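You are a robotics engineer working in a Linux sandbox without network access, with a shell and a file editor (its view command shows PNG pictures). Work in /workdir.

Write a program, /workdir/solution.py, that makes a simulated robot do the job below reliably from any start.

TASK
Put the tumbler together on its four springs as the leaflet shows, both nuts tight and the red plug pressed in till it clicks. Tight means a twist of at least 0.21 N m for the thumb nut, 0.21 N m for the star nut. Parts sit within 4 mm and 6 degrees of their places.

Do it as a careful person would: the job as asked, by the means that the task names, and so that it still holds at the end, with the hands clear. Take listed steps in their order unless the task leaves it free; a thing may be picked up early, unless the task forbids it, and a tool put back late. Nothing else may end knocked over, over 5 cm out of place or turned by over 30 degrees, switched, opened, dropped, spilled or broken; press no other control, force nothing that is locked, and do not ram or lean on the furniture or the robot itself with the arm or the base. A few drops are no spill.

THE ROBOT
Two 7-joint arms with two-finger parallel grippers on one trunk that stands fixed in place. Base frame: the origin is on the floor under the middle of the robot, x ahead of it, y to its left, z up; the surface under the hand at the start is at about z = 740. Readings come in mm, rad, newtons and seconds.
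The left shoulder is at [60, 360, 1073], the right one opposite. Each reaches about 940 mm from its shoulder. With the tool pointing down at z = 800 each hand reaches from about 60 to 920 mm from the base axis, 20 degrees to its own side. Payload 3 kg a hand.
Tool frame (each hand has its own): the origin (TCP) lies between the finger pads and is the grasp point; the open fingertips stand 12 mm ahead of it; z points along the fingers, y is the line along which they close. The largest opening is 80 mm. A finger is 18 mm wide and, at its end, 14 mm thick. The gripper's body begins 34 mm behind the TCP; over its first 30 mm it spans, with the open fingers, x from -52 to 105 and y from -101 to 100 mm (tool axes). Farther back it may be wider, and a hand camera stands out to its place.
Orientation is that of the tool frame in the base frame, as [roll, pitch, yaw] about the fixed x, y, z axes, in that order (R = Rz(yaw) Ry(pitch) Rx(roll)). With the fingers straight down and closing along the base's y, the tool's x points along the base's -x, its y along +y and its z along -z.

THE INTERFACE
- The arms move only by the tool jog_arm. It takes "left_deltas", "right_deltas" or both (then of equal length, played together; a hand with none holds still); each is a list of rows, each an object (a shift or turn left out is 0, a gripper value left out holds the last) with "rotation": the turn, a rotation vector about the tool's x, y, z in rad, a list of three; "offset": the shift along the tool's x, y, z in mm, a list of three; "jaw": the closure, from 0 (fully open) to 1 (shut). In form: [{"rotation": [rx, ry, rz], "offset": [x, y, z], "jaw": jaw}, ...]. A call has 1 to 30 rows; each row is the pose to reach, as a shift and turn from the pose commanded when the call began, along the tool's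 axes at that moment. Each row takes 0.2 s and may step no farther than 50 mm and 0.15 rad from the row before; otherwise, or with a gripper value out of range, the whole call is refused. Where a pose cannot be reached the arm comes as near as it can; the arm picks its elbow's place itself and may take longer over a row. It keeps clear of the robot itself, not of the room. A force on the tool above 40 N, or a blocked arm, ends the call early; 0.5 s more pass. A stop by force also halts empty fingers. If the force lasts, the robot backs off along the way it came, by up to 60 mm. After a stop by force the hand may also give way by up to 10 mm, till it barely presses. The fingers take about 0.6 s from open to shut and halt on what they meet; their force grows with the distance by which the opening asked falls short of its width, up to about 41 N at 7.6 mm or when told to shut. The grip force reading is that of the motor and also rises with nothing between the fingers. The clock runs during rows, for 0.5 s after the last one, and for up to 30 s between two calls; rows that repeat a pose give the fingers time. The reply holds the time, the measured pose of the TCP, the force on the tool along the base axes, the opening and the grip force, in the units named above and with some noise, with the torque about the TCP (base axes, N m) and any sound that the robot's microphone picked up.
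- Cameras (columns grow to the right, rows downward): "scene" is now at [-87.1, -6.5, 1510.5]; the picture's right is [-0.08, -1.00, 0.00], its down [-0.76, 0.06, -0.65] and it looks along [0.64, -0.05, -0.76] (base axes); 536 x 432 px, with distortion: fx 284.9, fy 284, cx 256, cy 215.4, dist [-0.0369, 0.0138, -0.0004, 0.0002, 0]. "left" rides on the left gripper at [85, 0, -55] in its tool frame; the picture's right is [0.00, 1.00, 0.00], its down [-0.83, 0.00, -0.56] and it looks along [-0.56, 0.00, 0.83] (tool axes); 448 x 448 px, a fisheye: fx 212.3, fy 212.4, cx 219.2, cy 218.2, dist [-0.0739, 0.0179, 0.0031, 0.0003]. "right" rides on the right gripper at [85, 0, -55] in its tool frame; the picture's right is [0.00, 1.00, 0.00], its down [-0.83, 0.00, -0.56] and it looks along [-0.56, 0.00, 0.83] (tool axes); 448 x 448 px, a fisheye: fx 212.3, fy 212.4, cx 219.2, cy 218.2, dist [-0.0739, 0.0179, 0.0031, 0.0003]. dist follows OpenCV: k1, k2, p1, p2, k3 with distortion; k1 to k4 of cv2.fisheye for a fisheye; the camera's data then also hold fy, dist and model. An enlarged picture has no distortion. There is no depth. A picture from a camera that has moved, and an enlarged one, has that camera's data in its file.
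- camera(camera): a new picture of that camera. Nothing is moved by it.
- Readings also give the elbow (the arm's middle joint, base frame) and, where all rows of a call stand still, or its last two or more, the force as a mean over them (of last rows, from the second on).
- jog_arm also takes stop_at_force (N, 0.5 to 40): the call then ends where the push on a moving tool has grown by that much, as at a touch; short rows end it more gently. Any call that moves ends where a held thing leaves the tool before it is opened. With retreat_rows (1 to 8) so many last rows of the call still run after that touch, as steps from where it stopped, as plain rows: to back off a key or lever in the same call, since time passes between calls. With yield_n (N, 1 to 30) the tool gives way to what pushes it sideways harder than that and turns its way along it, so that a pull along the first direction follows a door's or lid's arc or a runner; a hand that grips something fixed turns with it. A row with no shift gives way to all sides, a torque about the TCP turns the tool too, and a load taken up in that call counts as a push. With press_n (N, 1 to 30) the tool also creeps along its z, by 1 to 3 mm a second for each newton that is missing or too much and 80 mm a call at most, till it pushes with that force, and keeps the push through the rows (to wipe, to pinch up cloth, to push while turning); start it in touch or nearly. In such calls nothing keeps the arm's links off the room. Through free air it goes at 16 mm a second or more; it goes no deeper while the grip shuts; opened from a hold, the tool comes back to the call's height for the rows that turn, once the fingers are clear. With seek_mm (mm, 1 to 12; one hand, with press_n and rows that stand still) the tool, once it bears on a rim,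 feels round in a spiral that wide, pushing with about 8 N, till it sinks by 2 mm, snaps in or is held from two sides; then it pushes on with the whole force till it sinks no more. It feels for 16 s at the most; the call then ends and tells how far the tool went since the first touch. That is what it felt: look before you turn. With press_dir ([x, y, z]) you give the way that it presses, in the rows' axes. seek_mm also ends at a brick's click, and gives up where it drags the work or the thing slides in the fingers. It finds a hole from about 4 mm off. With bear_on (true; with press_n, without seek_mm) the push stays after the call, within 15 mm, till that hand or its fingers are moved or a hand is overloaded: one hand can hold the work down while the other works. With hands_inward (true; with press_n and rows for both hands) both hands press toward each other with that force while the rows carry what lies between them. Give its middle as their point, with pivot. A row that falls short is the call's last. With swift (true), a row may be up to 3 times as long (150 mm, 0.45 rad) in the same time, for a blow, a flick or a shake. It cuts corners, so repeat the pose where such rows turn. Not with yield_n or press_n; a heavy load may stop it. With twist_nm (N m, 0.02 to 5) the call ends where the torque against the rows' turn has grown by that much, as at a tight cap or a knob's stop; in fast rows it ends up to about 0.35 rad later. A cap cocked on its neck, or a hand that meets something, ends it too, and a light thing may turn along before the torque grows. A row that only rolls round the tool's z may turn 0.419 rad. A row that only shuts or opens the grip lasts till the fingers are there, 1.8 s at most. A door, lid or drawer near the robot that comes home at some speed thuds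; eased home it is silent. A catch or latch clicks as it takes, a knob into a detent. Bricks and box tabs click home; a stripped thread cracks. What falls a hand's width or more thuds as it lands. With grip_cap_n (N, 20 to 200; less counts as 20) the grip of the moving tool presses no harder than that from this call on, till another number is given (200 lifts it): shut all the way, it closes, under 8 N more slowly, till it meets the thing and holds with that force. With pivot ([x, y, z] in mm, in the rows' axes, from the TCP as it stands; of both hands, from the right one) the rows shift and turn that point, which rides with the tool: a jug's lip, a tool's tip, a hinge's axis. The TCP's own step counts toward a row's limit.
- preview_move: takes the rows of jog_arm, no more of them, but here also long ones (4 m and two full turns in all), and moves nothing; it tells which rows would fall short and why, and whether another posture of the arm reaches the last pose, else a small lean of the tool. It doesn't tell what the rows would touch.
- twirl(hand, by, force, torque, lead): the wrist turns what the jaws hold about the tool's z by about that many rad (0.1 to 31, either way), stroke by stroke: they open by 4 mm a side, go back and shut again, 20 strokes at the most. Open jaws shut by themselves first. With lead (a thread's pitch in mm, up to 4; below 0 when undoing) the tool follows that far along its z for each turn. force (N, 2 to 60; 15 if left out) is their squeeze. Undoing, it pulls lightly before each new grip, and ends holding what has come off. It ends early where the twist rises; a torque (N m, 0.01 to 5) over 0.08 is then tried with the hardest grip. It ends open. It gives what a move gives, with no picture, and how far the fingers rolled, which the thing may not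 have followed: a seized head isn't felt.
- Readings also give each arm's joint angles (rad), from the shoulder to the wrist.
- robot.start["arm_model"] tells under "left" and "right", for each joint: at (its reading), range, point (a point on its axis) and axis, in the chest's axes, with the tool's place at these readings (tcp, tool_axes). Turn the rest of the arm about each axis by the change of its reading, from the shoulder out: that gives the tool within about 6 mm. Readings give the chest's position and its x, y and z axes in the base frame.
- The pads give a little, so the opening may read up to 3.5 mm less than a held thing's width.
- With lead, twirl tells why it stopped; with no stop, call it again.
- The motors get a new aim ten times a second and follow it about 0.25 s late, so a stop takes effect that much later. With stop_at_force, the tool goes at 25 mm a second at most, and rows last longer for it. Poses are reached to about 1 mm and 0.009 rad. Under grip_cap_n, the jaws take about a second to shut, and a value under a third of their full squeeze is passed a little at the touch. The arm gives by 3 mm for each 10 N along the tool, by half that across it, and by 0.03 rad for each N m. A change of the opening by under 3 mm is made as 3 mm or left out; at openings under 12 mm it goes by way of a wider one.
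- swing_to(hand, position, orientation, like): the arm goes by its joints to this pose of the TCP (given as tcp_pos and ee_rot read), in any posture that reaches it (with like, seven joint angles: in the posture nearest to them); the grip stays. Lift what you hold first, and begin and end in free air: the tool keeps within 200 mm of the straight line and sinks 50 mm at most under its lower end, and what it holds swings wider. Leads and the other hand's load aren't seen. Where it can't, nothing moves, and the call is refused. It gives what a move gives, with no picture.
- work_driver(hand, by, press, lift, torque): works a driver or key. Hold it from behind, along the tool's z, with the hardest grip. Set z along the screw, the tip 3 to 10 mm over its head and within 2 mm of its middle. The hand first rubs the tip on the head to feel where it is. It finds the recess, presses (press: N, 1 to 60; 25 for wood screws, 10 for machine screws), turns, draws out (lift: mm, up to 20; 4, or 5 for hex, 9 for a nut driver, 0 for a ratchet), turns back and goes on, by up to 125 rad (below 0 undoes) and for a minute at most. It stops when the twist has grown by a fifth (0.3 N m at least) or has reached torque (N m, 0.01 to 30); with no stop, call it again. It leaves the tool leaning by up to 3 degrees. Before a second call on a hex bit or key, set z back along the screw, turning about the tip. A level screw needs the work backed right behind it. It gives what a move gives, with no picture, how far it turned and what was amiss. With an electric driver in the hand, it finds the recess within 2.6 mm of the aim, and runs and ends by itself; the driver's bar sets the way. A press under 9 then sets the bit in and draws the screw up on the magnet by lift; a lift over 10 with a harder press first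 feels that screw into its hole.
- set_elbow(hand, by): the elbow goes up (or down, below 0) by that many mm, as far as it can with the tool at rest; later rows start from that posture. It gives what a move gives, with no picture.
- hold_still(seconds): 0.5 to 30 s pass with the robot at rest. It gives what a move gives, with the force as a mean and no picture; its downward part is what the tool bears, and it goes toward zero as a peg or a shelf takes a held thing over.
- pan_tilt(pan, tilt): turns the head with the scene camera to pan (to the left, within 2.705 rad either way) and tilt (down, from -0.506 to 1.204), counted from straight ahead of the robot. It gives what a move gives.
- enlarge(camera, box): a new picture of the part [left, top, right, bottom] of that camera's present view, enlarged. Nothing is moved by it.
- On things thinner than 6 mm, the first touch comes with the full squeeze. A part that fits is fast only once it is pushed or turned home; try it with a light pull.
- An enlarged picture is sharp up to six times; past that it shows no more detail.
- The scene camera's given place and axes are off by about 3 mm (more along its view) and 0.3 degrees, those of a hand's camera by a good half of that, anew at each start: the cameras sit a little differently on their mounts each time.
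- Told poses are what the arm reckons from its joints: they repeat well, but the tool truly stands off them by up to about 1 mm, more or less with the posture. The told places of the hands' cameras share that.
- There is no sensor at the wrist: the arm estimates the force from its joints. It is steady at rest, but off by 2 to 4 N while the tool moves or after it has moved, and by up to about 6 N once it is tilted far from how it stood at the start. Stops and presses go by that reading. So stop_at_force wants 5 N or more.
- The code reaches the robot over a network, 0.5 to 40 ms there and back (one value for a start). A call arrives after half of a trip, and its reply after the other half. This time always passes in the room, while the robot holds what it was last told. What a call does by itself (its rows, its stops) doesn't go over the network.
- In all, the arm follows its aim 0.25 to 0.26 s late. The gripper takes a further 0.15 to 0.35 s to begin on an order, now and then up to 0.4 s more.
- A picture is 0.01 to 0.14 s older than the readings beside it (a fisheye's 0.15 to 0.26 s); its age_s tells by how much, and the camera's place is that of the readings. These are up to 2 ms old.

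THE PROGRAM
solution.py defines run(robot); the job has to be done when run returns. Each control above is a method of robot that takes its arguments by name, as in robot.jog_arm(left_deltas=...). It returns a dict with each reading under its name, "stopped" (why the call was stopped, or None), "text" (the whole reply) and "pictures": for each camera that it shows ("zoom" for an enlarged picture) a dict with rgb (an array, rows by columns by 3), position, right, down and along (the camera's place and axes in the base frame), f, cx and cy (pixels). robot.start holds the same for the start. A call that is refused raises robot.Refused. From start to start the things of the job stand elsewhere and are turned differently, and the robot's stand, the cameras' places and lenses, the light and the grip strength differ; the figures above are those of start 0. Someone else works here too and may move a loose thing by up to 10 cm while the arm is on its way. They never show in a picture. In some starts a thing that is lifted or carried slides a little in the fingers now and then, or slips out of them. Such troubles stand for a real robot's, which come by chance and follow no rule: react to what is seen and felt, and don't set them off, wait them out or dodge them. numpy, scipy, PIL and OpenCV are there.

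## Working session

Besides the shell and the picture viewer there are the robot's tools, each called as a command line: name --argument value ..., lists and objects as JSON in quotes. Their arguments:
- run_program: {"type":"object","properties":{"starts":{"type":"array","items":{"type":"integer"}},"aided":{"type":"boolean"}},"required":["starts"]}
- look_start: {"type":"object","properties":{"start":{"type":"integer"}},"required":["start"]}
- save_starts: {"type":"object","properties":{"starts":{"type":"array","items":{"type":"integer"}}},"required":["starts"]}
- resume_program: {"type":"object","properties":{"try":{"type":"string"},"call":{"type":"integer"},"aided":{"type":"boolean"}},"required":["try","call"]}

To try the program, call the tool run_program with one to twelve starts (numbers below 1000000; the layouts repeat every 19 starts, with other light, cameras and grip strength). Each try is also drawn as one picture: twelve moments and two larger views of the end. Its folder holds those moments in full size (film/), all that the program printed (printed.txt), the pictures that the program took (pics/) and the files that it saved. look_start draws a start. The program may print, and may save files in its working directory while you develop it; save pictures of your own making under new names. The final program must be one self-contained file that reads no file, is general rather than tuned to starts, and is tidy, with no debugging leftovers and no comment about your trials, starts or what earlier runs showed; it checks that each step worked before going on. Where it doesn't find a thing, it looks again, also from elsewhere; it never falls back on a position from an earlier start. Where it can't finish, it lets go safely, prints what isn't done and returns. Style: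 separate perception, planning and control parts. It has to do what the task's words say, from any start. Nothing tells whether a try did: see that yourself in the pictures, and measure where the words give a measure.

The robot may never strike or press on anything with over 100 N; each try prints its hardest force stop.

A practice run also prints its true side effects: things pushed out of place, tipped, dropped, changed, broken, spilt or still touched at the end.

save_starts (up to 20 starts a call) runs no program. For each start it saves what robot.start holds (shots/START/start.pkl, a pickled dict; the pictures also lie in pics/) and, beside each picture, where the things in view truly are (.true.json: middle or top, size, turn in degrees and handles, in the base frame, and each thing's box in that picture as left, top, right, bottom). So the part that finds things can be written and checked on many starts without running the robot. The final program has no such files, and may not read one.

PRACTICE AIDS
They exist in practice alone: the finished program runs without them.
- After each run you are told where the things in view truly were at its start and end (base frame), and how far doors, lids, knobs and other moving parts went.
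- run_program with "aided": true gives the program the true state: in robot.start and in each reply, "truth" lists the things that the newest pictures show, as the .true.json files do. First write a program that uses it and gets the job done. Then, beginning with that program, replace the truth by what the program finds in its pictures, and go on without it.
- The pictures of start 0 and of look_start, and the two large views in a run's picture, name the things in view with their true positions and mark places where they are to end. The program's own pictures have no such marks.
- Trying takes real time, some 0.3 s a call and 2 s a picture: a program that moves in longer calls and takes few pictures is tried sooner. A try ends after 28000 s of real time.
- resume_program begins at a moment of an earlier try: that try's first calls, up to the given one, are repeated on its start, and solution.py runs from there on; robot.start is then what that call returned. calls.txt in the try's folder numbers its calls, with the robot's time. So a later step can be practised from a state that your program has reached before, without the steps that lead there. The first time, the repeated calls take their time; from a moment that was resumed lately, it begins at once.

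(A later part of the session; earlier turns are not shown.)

```bash
cd /workdir && wc -l src/* && cat src/a_head.py
```

```text
  255 src/a_head.py
  352 src/b_perception.py
  382 src/c_planning.py
  183 src/d_control.py
  473 src/e_job.py
 1645 total
"""Puts the vibratory tumbler together, in the order that its leaflet shows.

The file has five parts: the parts list, perception, planning, control and the job itself.
Lengths are in mm, angles in rad. A pose is [x, y, z, roll, pitch, yaw]. A part's frame has its
origin in the middle of its foot. A hand's frame has its origin at the TCP, z toward the wrist,
y along the jaws' travel and x away from the camera: with no roll or pitch the fingers point down.
"""
import itertools
from dataclasses import dataclass, field, replace

import cv2
import numpy as np
from scipy import ndimage, optimize
from scipy.spatial.transform import Rotation


class Mishap(Exception):
    """A step went wrong in a way that a fresh look may mend. The upset part may have fallen over."""

    def __init__(self, message, upset=None):
        super().__init__(message)
        self.upset = upset


class Failure(Exception):
    """The job cannot be finished."""


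def pose_at(x=0.0, y=0.0, z=0.0, roll=0.0, pitch=0.0, yaw=0.0):
    return np.array([x, y, z, roll, pitch, yaw], float)


def axes_of(pose):
    return Rotation.from_euler("xyz", pose[..., 3:]).as_matrix()


def place(pose, points):
    """Points of the pose's own frame, in the frame that the pose is given in."""
    return np.asarray(points, float) @ axes_of(pose).T + pose[:3]


def compose(outer, inner):
    angles = Rotation.from_matrix(axes_of(outer) @ axes_of(inner)).as_euler("xyz")
    angles[2] = nearest_angle(angles[2], outer[5] + inner[5])
    return np.r_[place(outer, inner[:3]), angles]


def invert(pose):
    axes = axes_of(pose).T
    return np.r_[-axes @ pose[:3], Rotation.from_matrix(axes).as_euler("xyz")]


def raised(pose, by):
    return pose + pose_at(z=by)


def at_height(pose, z):
    return raised(pose, z - pose[2])


def heading(angle):
    return np.array([np.cos(angle), np.sin(angle)])


def unit(vectors):
    return vectors / np.linalg.norm(vectors, axis=-1, keepdims=True)


def square_to(direction, vectors):
    return vectors - direction * np.sum(vectors * direction, -1, keepdims=True)


def apart(a, b):
    """The level distance between two places."""
    return float(np.hypot(a[0] - b[0], a[1] - b[1]))


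def nearest_angle(angle, to, period=2 * np.pi):
    return angle + period * np.round((to - angle) / period)


# ---------------------------------------------------------------------------------------------
# The parts list
# ---------------------------------------------------------------------------------------------
# An edge takes the camera's place in the part's frame and gives points and their tangents.

def ring(radius, z, at=(0, 0), count=40, lobes=0.0):
    """A level circle that is seen all round; lobes is the depth of a six-fold ripple."""
    angles = np.linspace(0, 2 * np.pi, count, endpoint=False)

    def curve(a):
        r = radius + lobes * np.cos(6 * a)
        return np.c_[at[0] + r * np.cos(a), at[1] + r * np.sin(a), np.full(count, z)]

    traced = curve(angles), curve(angles + 0.01) - curve(angles - 0.01)
    return lambda eye: traced


def arc(radius, z, count=20):
    """The side of a low circle that faces the camera; it is hidden from straight above."""
    def trace(eye):
        shown = count if np.hypot(*eye[:2]) > radius + 15 else 0
        a = np.arctan2(eye[1], eye[0]) + np.linspace(-1.2, 1.2, shown)
        return np.c_[radius * np.cos(a), radius * np.sin(a), np.full(shown, z)], np.c_[-np.sin(a), np.cos(a), 0 * a]
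    return trace


def flanks(low, high, at=(0, 0), count=8):
    """The two outlines of a round wall between the circles low and high, each (radius, z)."""
    def trace(eye):
        shown = count if apart(eye, at) > high[0] + 15 else 0
        toward = np.arctan2(eye[1] - at[1], eye[0] - at[0])
        ends = np.array([[[*(at + radius * heading(toward + side)), z] for radius, z in (low, high)]
                         for side in (np.pi / 2, -np.pi / 2)])
        return (np.linspace(ends[:, 0], ends[:, 1], shown).reshape(-1, 3),
                np.tile(ends[:, 1] - ends[:, 0], (shown, 1)))
    return trace


def solid(profile, frame, lobes):
    """The rims and flanks of a turned part that stands in this frame, as far as it does not hide them itself."""
    (radii, heights), axes = np.transpose(profile), axes_of(frame)
    edges = [ring(radius, z, count=8 + int(2.5 * radius), lobes=lobes * (radius == radii.max())) for radius, z in profile]
    edges += [flanks(low, high, count=int((high[1] - low[1]) / 1.5))
              for low, high in zip(profile, profile[1:]) if high[1] - low[1] > 3]

    def trace(eye):
        eye = (eye - frame[:3]) @ axes
        points, tangents = (np.vstack(arrays) for arrays in zip(*(edge(eye) for edge in edges)))
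        x, y, z = (points + np.reshape([1, 2, 4, 7, 11, 16, 22], (-1, 1, 1)) * unit(eye - points)).T
        shown = (np.hypot(x, y) >= np.interp(z, heights, radii, 0, 0) - 0.3 - lobes).all(1)
        return points[shown] @ axes.T + frame[:3], tangents[shown] @ axes.T
    return trace


@dataclass(frozen=True, eq=False)
class Part:
    name: str
    bulk: tuple            # (radius, top) of the cylinders that enclose it, the widest first
    edges: tuple           # what a camera sees of it from above
    face: tuple            # (radius, z) of a circle on which its colour shows
    tint: tuple            # log red/green, green/blue and brightness there, less the table's
    grip_z: float = 0.0    # the TCP above its foot
    grip_width: float = 0.0
    grip_aside: float = 0.0
    endwise: bool = False  # whether the jaws take it by its ends
    squeeze: float = 200.0
    dome: float = 0.0      # how far its top bulges above its wall
    period: float = 0.0    # the turn after which it looks the same; 0 if it is round
    profile: tuple = ()    # (radius, z) along its outside, from the foot up
    tilts: tuple = ()      # at which it can come to rest after a fall, in degrees
    upright: "Thing" = None    # of a fallen part: the part itself, with its pose in this one's frame

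    @property
    def kind(self):
        return self if self.upright is None else self.upright.part

    @property
    def tilt(self):
        return 0.0 if self.upright is None else self.upright.pose[4]

    @property
    def aslant(self):
        return 0 < self.tilt < np.pi

    @property
    def radius(self):
        return self.bulk[0][0]

    @property
    def wall(self):
        """The top of the wall that the fingers take."""
        return self.height - self.dome

    @property
    def height(self):
        return self.bulk[-1][1]


PEGS = [42 * heading(np.pi / 4 + k * np.pi / 2) for k in range(4)]
PEG_TOP = 73.0
FILLER = (40.0, 0.0)
ROD_TOP = 112.0

BASE = Part("base", ((70, 60),),
            (ring(67.5, 58.5, count=60), *(ring(3.5, PEG_TOP, at, 16) for at in PEGS)),
            face=(58, 60), tint=(0.03, 0.8, 0.3), period=np.pi / 2)
SPRING = Part("spring", ((9.5, 30.5),),
              (ring(9.3, 30), ring(6.9, 30), flanks((9.4, 2), (9.4, 29)), arc(9.4, 1)),
              face=(8.3, 22), tint=(-0.16, -0.31, -0.05), grip_z=29, grip_width=19, squeeze=20,
              profile=tuple((9, z) for z in np.linspace(0, 29.5, 18)), tilts=(90,))
PLATE = Part("plate", ((58, 14), (8, 45), (4, ROD_TOP)),
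             (ring(58.1, 14.2, count=80), flanks((3, 75), (3, 110))),
             face=(40, 14), tint=(-0.2, -0.35, 0.3), grip_z=100, grip_width=6)
BOWL = Part("bowl", ((68.5, 60),),
            (ring(68.2, 59.8, count=60), ring(64.6, 59.8, count=60), ring(16.2, 34.8), ring(8.7, 34.8)),
            face=(40, 20), tint=(-0.55, -0.92, -0.7), grip_z=63, grip_width=4.5, grip_aside=66.4)
CLAMP_WASHER = Part("clamp washer", ((16, 9),), (ring(4.6, 8.5), ring(16.1, 6)),
                    face=(10, 8), tint=(-0.19, -0.34, 0.3), grip_z=13.7, grip_width=30, squeeze=20, dome=3,
                    profile=((4.6, 0), (16.1, 0), (16.1, 6), (4.6, 8.6)), tilts=(90, 180))
THUMB_NUT = Part("thumb nut", ((15, 14),), (ring(4.4, 13.8), ring(14.6, 13.4), arc(15, 4)),
                 face=(9, 14), tint=(0.05, 0.66, -0.03), grip_z=18, grip_width=30, squeeze=20,
                 profile=((4.4, 0), (9, 0), (9, 5), (15, 5), (15, 13.7), (4.4, 13.7)), tilts=(90, 180))
LID = Part("lid", ((71, 10), (13, 23.5)),
           (ring(71, 9.5, count=60), ring(12.8, 22.5), ring(3.4, 23.4, count=20), ring(8.7, 9.5, FILLER)),
           face=(58, 9), tint=(-0.2, -0.36, 0.45), grip_z=22.5, grip_width=25.5, period=2 * np.pi)
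RUBBER_WASHER = Part("rubber washer", ((12, 8),), (ring(3.6, 8.3), ring(12, 7.7), arc(12, 0.5)),
                     face=(8, 8), tint=(0.55, -0.06, -0.57), grip_z=13.7, grip_width=22, squeeze=20,
                     profile=((3.6, 0), (12, 0), (12, 8), (3.6, 8)), tilts=(90,))
STAR_NUT = Part("star nut", ((16, 19),), (ring(15, 18.5, count=72, lobes=1.0),),
                face=(9, 19), tint=(-0.18, -0.33, -0.82), grip_z=20, grip_width=31, squeeze=20, period=np.pi / 3,
                profile=((3.7, 0), (9, 0), (9, 6), (15.6, 7.3), (15.6, 17.5)), tilts=(48, 90, 180))
PLUG = Part("plug", ((12.5, 18),), (ring(12.2, 17.7), flanks((12.5, 7), (12.5, 17)), arc(12.5, 6)),
            face=(6, 18), tint=(0.92, -0.24, -0.72), grip_z=20, grip_width=24,
            profile=((7.3, 0), (8.5, 6), (12.5, 6), (12.5, 16.5), (11, 18)), tilts=(49, 90, 180))

PEG = Part("peg", ((6.5, PEG_TOP),), (ring(3.5, PEG_TOP, count=24),), face=(0, PEG_TOP), tint=(0, 0, 0))
ROD_EDGES = (ring(2.2, ROD_TOP, count=24), ring(3, ROD_TOP - 1, count=24))
FILLER_EDGES = (ring(8.7, 9.5),)
PLATE_UNDERSIDE = (ring(58.1, 9, count=60),
                   *(edge for at in PEGS for edge in (flanks((6, 9), (6, 5), at, 4), flanks((6, 5), (3.3, 0), at, 5),
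                                                      ring(3.3, 0, at, 8))))
LABEL_Z, LABEL_TURN = 25.0, -np.pi / 2   # the label's middle on the base's wall, seen from the filler's side


@dataclass(eq=False)
class Thing:
    """A part and where it is."""
    part: Part
    pose: np.ndarray


# The leaflet's steps: each part with its seat in the base's frame.
STEPS = (*(Thing(SPRING, pose_at(*at, 60)) for at in PEGS), Thing(PLATE, pose_at(z=80.5)), Thing(BOWL, pose_at(z=95)),
         Thing(CLAMP_WASHER, pose_at(z=130)), Thing(THUMB_NUT, pose_at(z=139)), Thing(LID, pose_at(z=149.8)),
         Thing(RUBBER_WASHER, pose_at(z=172.5)), Thing(STAR_NUT, pose_at(z=181)), Thing(PLUG, pose_at(*FILLER, 153)))
TURN_OF = {step.part: k for k, step in enumerate(STEPS)}     # the last step that takes such a part



def stance(part, tilt):
    """The part as it rests when tipped by tilt toward +x, with the middle of its widest wall above the origin."""
    radii, heights = np.transpose(part.profile)
    middle, level = heights[radii == radii.max()].mean(), tilt in (0, np.pi)
    frame = pose_at(-middle * np.sin(tilt), 0, np.max(radii * np.sin(tilt) - heights * np.cos(tilt)), pitch=tilt)
    top, waist = frame[2] + np.max(radii * np.sin(tilt) + heights * np.cos(tilt)), frame[2] + middle * np.cos(tilt)
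    return replace(part, bulk=((np.hypot(radii, (heights - middle) * np.sin(tilt)).max(), top),),
                   edges=(solid(part.profile, frame, 1.2 * (level and part is STAR_NUT)),),
                   face=(part.face[0] if level else 3.5, waist + 5), grip_z=waist + 2, dome=top - waist,
                   period=part.period if level else 2 * np.pi if 180 in part.tilts else np.pi, upright=Thing(part, frame))


STANCES = {part: [stance(part, np.radians(tilt)) for tilt in (0, *part.tilts)] for part in TURN_OF if part.tilts}
```

```bash
cd /workdir && cat src/e_job.py
```

```text
# ---------------------------------------------------------------------------------------------
# The job
# ---------------------------------------------------------------------------------------------

NOMINAL_TABLE = 740.0
PLAIN = 0.33             # the least score of a part that is really there
EASY = 6.5               # the highest cost of a grasp that leaves room to spare
SURVEY_SHIFTS = ((0, 0), (0, 0), (0, 0), (-50, 90), (0, 0), (-50, -90), (0, 0), (-30, 0))    # one for each attempt
SEARCH = [np.zeros(2)] + [1.7 * heading(k * np.pi / 3) for k in (0, 3, 1, 4, 2, 5)]
NUT_TURNS = 6.0
WRENCH_HEIGHT = {THUMB_NUT: 21.7, STAR_NUT: 22.0}    # of the TCP above the nut's seat, clear of the rod's tip
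WRENCH_STROKE, NUDGE = 1.25, 0.025
WRENCH_PRESS = 2.5       # how far the hand is aimed below the nut that it holds
TIGHT = 0.25             # N m


class Job:
    def __init__(self, robot):
        self.arms = {side: Arm(robot, side) for side in SIDES}
        self.world = World(NOMINAL_TABLE)
        self.survey_views = None

    def run(self):
        self.retry("find the base", self.measure_base, look_first=True)
        for step in STEPS:
            self.retry(f"fit the {step.part.name}", self.fit_next)

    def retry(self, aim, action, look_first=False):
        for attempt, shift in enumerate(SURVEY_SHIFTS):
            try:
                if attempt or look_first:
                    self.empty_hands()
                    self.survey(shift)
                return action()
            except Mishap as mishap:
                print(f"While trying to {aim}: {mishap}.")
                self.world.hints.upset |= {mishap.upset} & STANCES.keys()
        raise Failure(f"could not {aim}")

    # Sharing the room between the arms

    def park(self, arm):
        spot = pose_at(560, 560 * SIDES[arm.side], self.world.table + 360)
        if apart(arm.aim, spot) > 1:
            arm.travel(self.world.relief(), spot + pose_at(yaw=np.clip(arm.aim[5], -1.2, 1.2)))

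    def other(self, arm):
        return next(other for other in self.arms.values() if other is not arm)

    def send(self, arm, goal):
        self.park(self.other(arm))
        arm.travel(self.world.relief(), goal)

    def nearest_arm(self, pose):
        return self.arms[min(SIDES, key=lambda side: stretch(side, pose_at(*pose[:3])))]

    def fitters(self):
        """The sides whose arms reach the top of the tumbler."""
        return [side for side in SIDES if stretch(side, pose_at(*self.world.base[:2], self.world.table + 270)) < 700]

    def empty_hands(self):
        for arm in self.arms.values():
            if arm.load is not None:
                self.put_aside(arm)

    # Looking

    def survey(self, shift=(0, 0)):
        """Maps the table from four places and finds the parts that are still loose."""
        world, views = self.world, []
        for arm in self.arms.values():
            arm.move(at_height(arm.aim, max(arm.aim[2], world.table + 330)))
            arm.open(WIDEST_OPENING)
        for side, arm in self.arms.items():
            for x, yaw in ((480, 0), (730, -SIDES[side] * np.pi)):
                self.send(arm, pose_at(x + shift[0], 190 * SIDES[side] - 40 + shift[1], world.table + 330, yaw=yaw))
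                views.append(arm.look_round())
            arm.table_tint = table_tint(views[-2], world.table)
        tints = [table_tint(view, world.table) for view in views]
        self.survey_views = views, tints
        heights = carve(views, tints, world.table)
        cover = world.cover()
        wanted = [(cover.part, world.table + cover.pose[2])] + [(step.part, world.table) for step in STEPS[world.done:]]
        tumbler, *loose = identify(views, tints, heights, wanted, world.hints)
        if world.base is None:
            if tumbler is None:
                raise Mishap("the base is not to be seen")
            world.base = tumbler.pose
        elif tumbler is not None and apart(tumbler.pose, world.base) > 15:
            world.base[:2] = tumbler.pose[:2]
        world.loose = [thing for thing in loose if thing is not None]
        for thing in [Thing(BASE, world.base), *world.loose]:
            erase(heights, thing)
        world.clutter = heights
        self.refine_base()

    def refine_base(self):
        """Corrects the base's pose by a close look at the widest part on top."""
        world = self.world
        cover = world.on_base(world.cover())
        view = self.look_down_on(self.nearest_arm(cover.pose), raised(cover.pose, cover.part.bulk[0][1] + 12), 90)
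        pose, score = locate([view], cover.part, cover.pose, 18)
        if score < PLAIN and not world.done:
            world.base = None
            raise Mishap("the base is not where it was seen")
        if score >= PLAIN and apart(pose, world.base) > 1:
            world.base[:2] = pose[:2]
            world.base[5] = pose[5] if cover.part is BASE else world.base[5]

    def look_down_on(self, arm, centre, radius):
        """A view from straight above, in which a round part shows without bias."""
        self.send(arm, plan_view(self.world.relief(), arm.side, arm.aim, centre, max(115, 1.9 * radius), arm.hull,
                                 arm.mount))
        return arm.look_at(centre, radius)

    def measure_base(self):
        """Finds the table's height by touch, calibrates both cameras on the pegs and reads the label."""
        world = self.world
        arm, top = self.nearest_arm(world.base), world.table + BASE.height
        arm.squeeze(20)
        self.send(arm, pose_at(*world.base[:2], top + 45, yaw=arm.aim[5]))
        touch = arm.lower(top, step=1.5) - 12
        arm.go(at_height(arm.aim, top + 45))
        if abs(touch - top) > 10:
            raise Mishap("the base is not under the hand")
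        world.table = world.base[2] = touch - BASE.height
        world.base = self.calibrate(arm)
        self.calibrate(self.other(arm))
        self.survey()
        world.base[5] = filler_side(*self.survey_views, world.base)
        world.hints.fixtures = world.clutter > 0

    def calibrate(self, arm):
        """Finds where the arm's camera truly sits. Gives the base's pose as it sees it."""
        world, views = self.world, []
        arm.open(WIDEST_OPENING)
        wrist_angles = np.linspace(WRIST_RANGE[0] + 0.45, WRIST_RANGE[1] - 0.45, 4)
        for height, angles in ((205, wrist_angles[::-1]), (115, wrist_angles)):
            for angle in angles:
                pose = pose_at(*world.base[:2], world.table + height, yaw=yaw_with(arm.side, world.base, angle))
                pose[:2] -= max(0, stretch(arm.side, pose) - 690) * heading(bearing(arm.side, pose))
                self.send(arm, pose)
                views.append(arm.look_at(raised(world.base, PEG_TOP), 62))
        solved = calibrate(views, world.base)
        if solved is None:
            world.base = None
            raise Mishap(f"the {arm.side} camera does not see the pegs")
        arm.mount, base = solved
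        return base

    # Picking up and putting aside

    def best_grasp(self, sides, thing, upright=False, stage=0, without=()):
        return plan_grasp(self.world.relief((thing, *without), stage), thing, UPRIGHT if upright else ways_for(thing.part),
                          {side: self.arms[side].aim[5] for side in sides},
                          self.world.base if thing.part is LID and upright else None)

    def clear_the_way(self):
        """Moves those loose parts that the next step would put out of the hands' reach."""
        for thing in list(self.world.loose):
            def cost(stage):
                return self.best_grasp(SIDES, thing, stage=stage).cost

            turn, done = TURN_OF[thing.part.kind], self.world.done
            if done < turn and cost(turn) > EASY and min(cost(turn), cost(done + 1)) > cost(done) + 1:
                self.inspect(thing)
                self.shift(thing)

    def shift(self, thing):
        """Takes a part in whatever way there is room for, rights it if it can, and puts it on a free spot."""
        arm = self.arms[self.best_grasp(SIDES, thing).side or self.make_room(thing)]
        self.pick(arm, thing)
        if thing.part.aslant:
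            arm.load = stood_up(arm.load, arm.taken_at)
        elif thing.part.tilt and np.abs(arm.taken_at[3:5]).max() < 0.2:
            arm = self.hand_over(arm)
        return self.put_aside(arm)

    def make_room(self, thing):
        """Moves the loose parts that keep the hands from this one. Gives the side that can then take it."""
        near = sorted(self.world.loose, key=lambda other: apart(other.pose, thing.pose) - other.part.radius)
        near = [other for other in near if other is not thing][:4]
        for group in (*itertools.combinations(near, 1), *itertools.combinations(near, 2)):
            if self.best_grasp(SIDES, thing, without=group).side and all(self.best_grasp(SIDES, other).side
                                                                         for other in group):
                for other in group:
                    self.inspect(other)
                    self.shift(other)
                break
        side = self.best_grasp(SIDES, thing).side
        if side is None:
            raise Mishap(f"no hand can get at the {thing.part.name}")
        return side

    def hand_over(self, giver):
        """Turns a part over: the other hand takes it from the opposite side, its jaws across the giver's."""
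        world, taker, sign, part = self.world, self.other(giver), SIDES[giver.side], giver.load.part.kind
        take = pose_at(520, 0, world.table + 360, pitch=np.radians(-75), yaw=sign * np.pi / 2)
        load = Thing(part, pose_at(z=-part.grip_z))
        crossed = pose_at(*place(take, [0, 0, giver.load.part.height - part.grip_z]), roll=-sign * np.radians(105))
        give = compose(crossed, invert(pose_at(*giver.load.pose[:5])))
        taker.open(opening_for(part))
        self.send(giver, give)
        taker.travel(world.relief(), compose(take, pose_at(z=HOVER)))
        taker.go(compose(take, pose_at(z=25)))
        try:
            if not taker.move(take, 4, stop_at_force=10):
                taker.squeeze(part.squeeze)
            if not taker.holds(part):
                taker.open(opening_for(part))
                raise Mishap(f"the other hand cannot take the {part.name} over", part)
            giver.open(opening_for(part))
            taker.load, taker.taken_at = load, None
        finally:
            for arm, pose in ((giver, give), (taker, take)):
                arm.go(compose(pose, pose_at(z=HOVER)))
        return taker

    def fetch(self, part):
        """Takes the part upright with an arm that can fit it, and gives that arm."""
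        things = [thing for thing in self.world.loose if thing.part.kind is part]
        if not things:
            raise Mishap(f"the {part.name} is not to be seen", part)
        thing = min(things, key=lambda thing: self.best_grasp(SIDES, thing).cost)
        for _ in range(5):
            self.inspect(thing)
            grasp = self.best_grasp(self.fitters(), thing, upright=True)
            if thing.part is part and grasp.cost < EASY:
                self.pick(self.arms[grasp.side], thing, upright=True)
                return self.arms[grasp.side]
            thing = self.shift(thing)
        raise Mishap(f"the {part.name} cannot be taken upright", part)

    def inspect(self, thing, arm=None):
        """Measures a loose part's pose, unless that hand has just done so. An upset part is seen from the sides too."""
        world, part = self.world, thing.part.kind
        arm = arm or self.arms[self.best_grasp(SIDES, thing).side or self.nearest_arm(thing.pose).side]
        if arm.inspected == (thing, arm.aim.tobytes()):
            return
        centre, radius = raised(thing.pose, thing.part.bulk[0][1]), part.radius + (30 if part in world.hints.upset else 20)
        views, model, pose = [self.look_down_on(arm, centre, radius)], part, thing.pose
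        if part in world.hints.upset:
            for side_view in plan_side_views(world.relief(), arm.side, arm.aim, centre, arm.hull):
                self.send(arm, side_view)
                views.append(arm.look_at(centre, radius))
            model, pose, score = judge_stance(views, part, pose)
        if not model.tilt:
            model, (pose, score) = part, locate(views[:1], part, pose, 12)
        if score < (PLAIN - 0.05 if model.tilt else PLAIN) or tint_error(views[0], model, pose, arm.table_tint) > 2:
            world.hints.doubted.append(thing)
            raise Mishap(f"the {part.name} is not where it was seen", part)
        pose[5] = nearest_angle(pose[5], 0.0)
        thing.part, thing.pose, arm.inspected = model, pose, (thing, arm.aim.tobytes())

    def pick(self, arm, thing, upright=False):
        self.inspect(thing, arm)
        part, grasp = thing.part, self.best_grasp([arm.side], thing, upright)
        if grasp.side is None or upright and part.tilt:
            raise Mishap(f"the {arm.side} hand cannot get at the {part.name}")
        arm.open(grasp.opening)
        self.send(arm, raised(grasp.pose, HOVER))
        view = arm.look_at(raised(thing.pose, part.bulk[0][1]), part.radius + 18)
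        again, score = fit([view], part.edges, thing.pose, pose_at(10, 10), coarse=0.8 + part.radius / 80)
        if score < PLAIN - 0.1 or apart(again, thing.pose) > 5 + 2 * part.aslant:
            self.world.hints.doubted.append(thing)
            raise Mishap(f"the {part.name} has been moved", part.kind)
        if arm.lower(grasp.pose[2] + 14, step=5, force=8) < grasp.pose[2] + 17:
            arm.settle(raised(grasp.pose, 4))
            arm.lower(grasp.pose[2], force=8)
        part, blocked = grasp.thing.part, arm.pose[2] > grasp.pose[2] + 2.5
        if not blocked:
            arm.squeeze(part.squeeze)
        if blocked or not arm.holds(part):
            arm.open(grasp.opening)
            arm.go(raised(grasp.pose, HOVER))
            raise Mishap(f"the fingers missed the {part.name}", part.kind)
        self.world.loose.remove(thing)
        arm.load, arm.taken_at = Thing(part, compose(invert(arm.pose), grasp.thing.pose)), arm.aim
        arm.load.pose[1] = part.grip_aside * np.sign(arm.load.pose[1]) + part.grip_z * -np.sin(arm.pose[3])
        arm.go(raised(arm.aim, 25))

    def put_aside(self, arm):
        """Puts the load on a free spot or, if there is none, back where it was."""
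        load = arm.load
        goal = plan_parking(self.world, arm.side, arm.aim, load, self.fitters())
        goal = arm.taken_at if goal is None else goal
        if goal is None:
            raise Failure(f"there is no free spot for the {load.part.name}")
        self.send(arm, raised(goal, 25))
        arm.lower(goal[2] - 1)
        thing = Thing(load.part, pose_at(*place(arm.pose, load.pose[:3])[:2], self.world.table,
                                         yaw=arm.pose[5] + load.pose[5]))
        self.let_go(arm)
        self.world.loose.append(thing)
        return thing

    def let_go(self, arm):
        arm.open(max(arm.gap + 12, 24))
        arm.go(raised(arm.aim, HOVER))

    # Fitting

    def fit_next(self):
        world = self.world
        part = STEPS[world.done].part
        ways_to_fit = {SPRING: self.fit_spring, PLATE: self.fit_plate, THUMB_NUT: self.fit_nut,
                       STAR_NUT: self.fit_nut, PLUG: self.fit_plug}
        self.clear_the_way()
        arm = self.fetch(part)
        seat = ways_to_fit.get(part, self.fit_on_rod)(arm, world.on_base(STEPS[world.done]).pose)
        self.confirm(arm, Thing(part, seat))
        world.done += 1

    def confirm(self, arm, thing):
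        """Checks by a slanting view, in which a wrong height shows too, that the part sits in its place."""
        part = thing.part
        view = arm.look_at(raised(thing.pose, part.bulk[0][1]), part.radius + 15)
        pose, score = locate([view], part, thing.pose, 6)
        if score < PLAIN - 0.1 or apart(pose, thing.pose) > 4:
            raise Mishap(f"the {part.name} does not sit in its place")

    def aim_at(self, arm, edges, pose, z, name):
        """The true pose of a peg, rod or hole whose rim is z above the given pose."""
        view = self.look_down_on(arm, raised(pose, z), 20)
        pose, score = fit([view], edges, pose, pose_at(6, 6), coarse=0.5)
        if score < PLAIN:
            raise Mishap(f"the {name} is not where it was")
        return pose

    def insert(self, arm, seat, meets, ends, play, across=None):
        """Lowers the load over its seat, from where its foot meets the rim to where it ends.

        A load that has slid in the fingers touches early, by less than play.
        """
        hand = plan_mounting(arm.side, arm.aim, arm.load, seat, across)
        above_foot = hand[2] - seat[2]
        for shift in SEARCH:
            self.send(arm, at_height(hand + pose_at(*shift), meets + above_foot + 30))
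            arm.settle(at_height(hand + pose_at(*shift), meets + above_foot + 7))
            if arm.lower(ends + above_foot - 1) < ends + above_foot + play:
                return
            arm.go(at_height(arm.aim, meets + above_foot + 30))
        raise Mishap(f"the {arm.load.part.name} does not go on")

    def fit_spring(self, arm, seat):
        peg = self.aim_at(arm, PEG.edges, at_height(seat, self.world.table), PEG_TOP, "peg")
        seat = at_height(peg, seat[2])
        self.insert(arm, seat, peg[2] + PEG_TOP, seat[2], play=6.5)
        self.let_go(arm)
        return seat

    def fit_plate(self, arm, seat):
        world = self.world
        self.find_plate_pegs(arm)
        view = self.look_down_on(arm, world.base + pose_at(*-40 * heading(arm.aim[5]), BASE.height), 110)
        base, score = fit([view], BASE.edges[:1], world.base, pose_at(6, 6))
        if score < PLAIN - 0.1 or apart(base, world.base) > 4.5:
            raise Mishap("the base is not where it was")
        self.insert(arm, seat, world.table + BASE.height + SPRING.height, seat[2], play=6)
        self.let_go(arm)
        return seat

    def find_plate_pegs(self, arm):
        """The pegs are under the plate, so the other hand looks at it from below."""
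        world, watcher, sign = self.world, self.other(arm), SIDES[arm.side]
        shown = pose_at(540, 60 * sign, world.table + 340, yaw=-sign * np.pi / 2)
        self.send(arm, shown)
        watcher.open(WIDEST_OPENING)
        spot = pose_at(540, -74 * sign, world.table + 190, pitch=np.radians(-50), yaw=sign * np.pi / 2)
        watcher.travel(world.relief(), raised(spot, world.relief().lift_needed(watcher.side, spot[None], watcher.hull)[0]))
        turns = []
        for turn in (0.0, 0.35, 0.7):
            arm.go(shown + pose_at(yaw=sign * turn))
            plate = compose(arm.pose, arm.load.pose)
            view = watcher.look_at(plate, 70)
            plate = fit([view], PLATE_UNDERSIDE[:1], plate, pose_at(4, 4, 4))[0]
            plate = fit([view], PLATE_UNDERSIDE[1:], plate, pose_at(yaw=np.pi / 4))[0]
            turns.append(nearest_angle(plate[5] - arm.pose[5], turns[0] if turns else 0.0, np.pi / 2))
        arm.go(shown)
        watcher.go(watcher.aim - pose_at(y=60 * sign))
        self.park(watcher)
        if np.median(np.abs(turns - np.median(turns))) > 0.025:
            raise Mishap("the plate's pegs cannot be made out")
        arm.load.pose[5] = np.median(turns)

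    def over_rod(self, arm, seat):
        """Finds the rod. Gives the seat right under its tip, and the tip's height."""
        plate = self.world.on_base(STEPS[TURN_OF[PLATE]]).pose
        plate = self.aim_at(arm, ROD_EDGES, plate, ROD_TOP, "rod")
        return at_height(plate, seat[2]), plate[2] + ROD_TOP

    def fit_on_rod(self, arm, seat):
        """Lowers the part as far as the palm clears the rod; it slides the rest of the way."""
        seat, tip = self.over_rod(arm, seat)
        self.insert(arm, seat, tip, max(seat[2], tip - 31.5 + arm.load.pose[2]), play=6)
        self.let_go(arm)
        return seat

    def fit_nut(self, arm, seat):
        seat, tip = self.over_rod(arm, seat)
        nut = arm.load.part
        self.insert(arm, seat, tip, seat[2] + 4, play=min(10, tip - seat[2] - 5.3))
        arm.open(nut.grip_width + 10)
        arm.go(at_height(arm.aim, seat[2] + WRENCH_HEIGHT[nut]))
        turned = 0.0
        while turned < 2 * np.pi * (NUT_TURNS + 4):
            rolled, resisted = arm.twirl(np.clip(2 * np.pi * (NUT_TURNS + 0.3) - turned, 4, 20), TIGHT)
            turned += max(rolled, 1.0)
            if (resisted or turned > 2 * np.pi * NUT_TURNS) and self.tighten(arm, nut, seat):
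                arm.go(raised(arm.aim, HOVER))
                return seat
        arm.go(raised(arm.aim, HOVER))
        raise Failure(f"the {nut.name} does not get tight")

    def tighten(self, arm, nut, seat):
        """Presses the nut down and turns it on in small steps with the hardest grip. Tells whether it got tight.

        The twist's reading is too rough for this. But it takes 0.3 N m or more to pry the jaws apart, or to
        lean the springs over so that they lift the hand; turning on from there would throw the plate off.
        """
        arm.open(nut.grip_width + 14)
        arm.go(pose_at(*seat[:2], seat[2] + WRENCH_HEIGHT[nut], yaw=arm.aim[5] if wrist_allows(
            arm.side, arm.aim - pose_at(yaw=WRENCH_STROKE)) else arm.aim[5] + WRENCH_STROKE + 0.1))
        arm.squeeze(200)
        arm.follow([raised(arm.aim, -WRENCH_PRESS)] * 2)
        felt, tight = [], False
        while not tight and len(felt) * NUDGE < WRENCH_STROKE:
            arm.follow([arm.aim - pose_at(yaw=NUDGE)] * 2)
            felt.append((arm.pose[2], arm.gap))
            lift, spread = np.mean(felt[-2:], 0) - np.min(felt, 0)
            tight = lift > 1.3 or spread > 0.75
        arm.follow([arm.aim + pose_at(z=WRENCH_PRESS, yaw=3 * NUDGE)] * 2)
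        arm.open(nut.grip_width + 14)
        return tight

    def fit_plug(self, arm, seat):
        lid = self.world.on_base(STEPS[TURN_OF[LID]]).pose
        hole = self.aim_at(arm, FILLER_EDGES, at_height(seat, lid[2]), 9.5, "filler hole")
        seat = at_height(hole, seat[2])
        self.insert(arm, seat, seat[2] + 6, seat[2] + 1, play=4.2, across=lid[5])
        touch, idle = arm.aim, arm.read("force")[2]
        clicked = "snap" in str(arm.readings.get("heard"))
        while not clicked and arm.read("force")[2] - idle < 32 and touch[2] - arm.aim[2] < 16:
            stopped = arm.follow([raised(arm.aim, -1.2)] * 2)
            clicked = any(sound in str(arm.readings.get("heard")) for sound in ("snap", "click"))
            if stopped:
                break
        arm.move(at_height(touch, arm.pose[2]), step=4)
        if not clicked:
            arm.go(raised(touch, 40))
            raise Mishap("the plug does not click")
        self.let_go(arm)
        return seat

    def finish(self):
        """Puts down what the hands still hold and takes them clear."""
        try:
            self.empty_hands()
            for arm in self.arms.values():
                self.park(arm)
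        except (Failure, Mishap) as trouble:
            print(f"The hands could not be cleared: {trouble}.")


def run(robot):
    job = Job(robot)
    try:
        job.run()
    except (Failure, robot.Refused) as trouble:
        print(f"Stopped: {trouble}. Not fitted: {', '.join(step.part.name for step in STEPS[job.world.done:])}.")
    else:
        print("The tumbler is put together.")
    job.finish()
```

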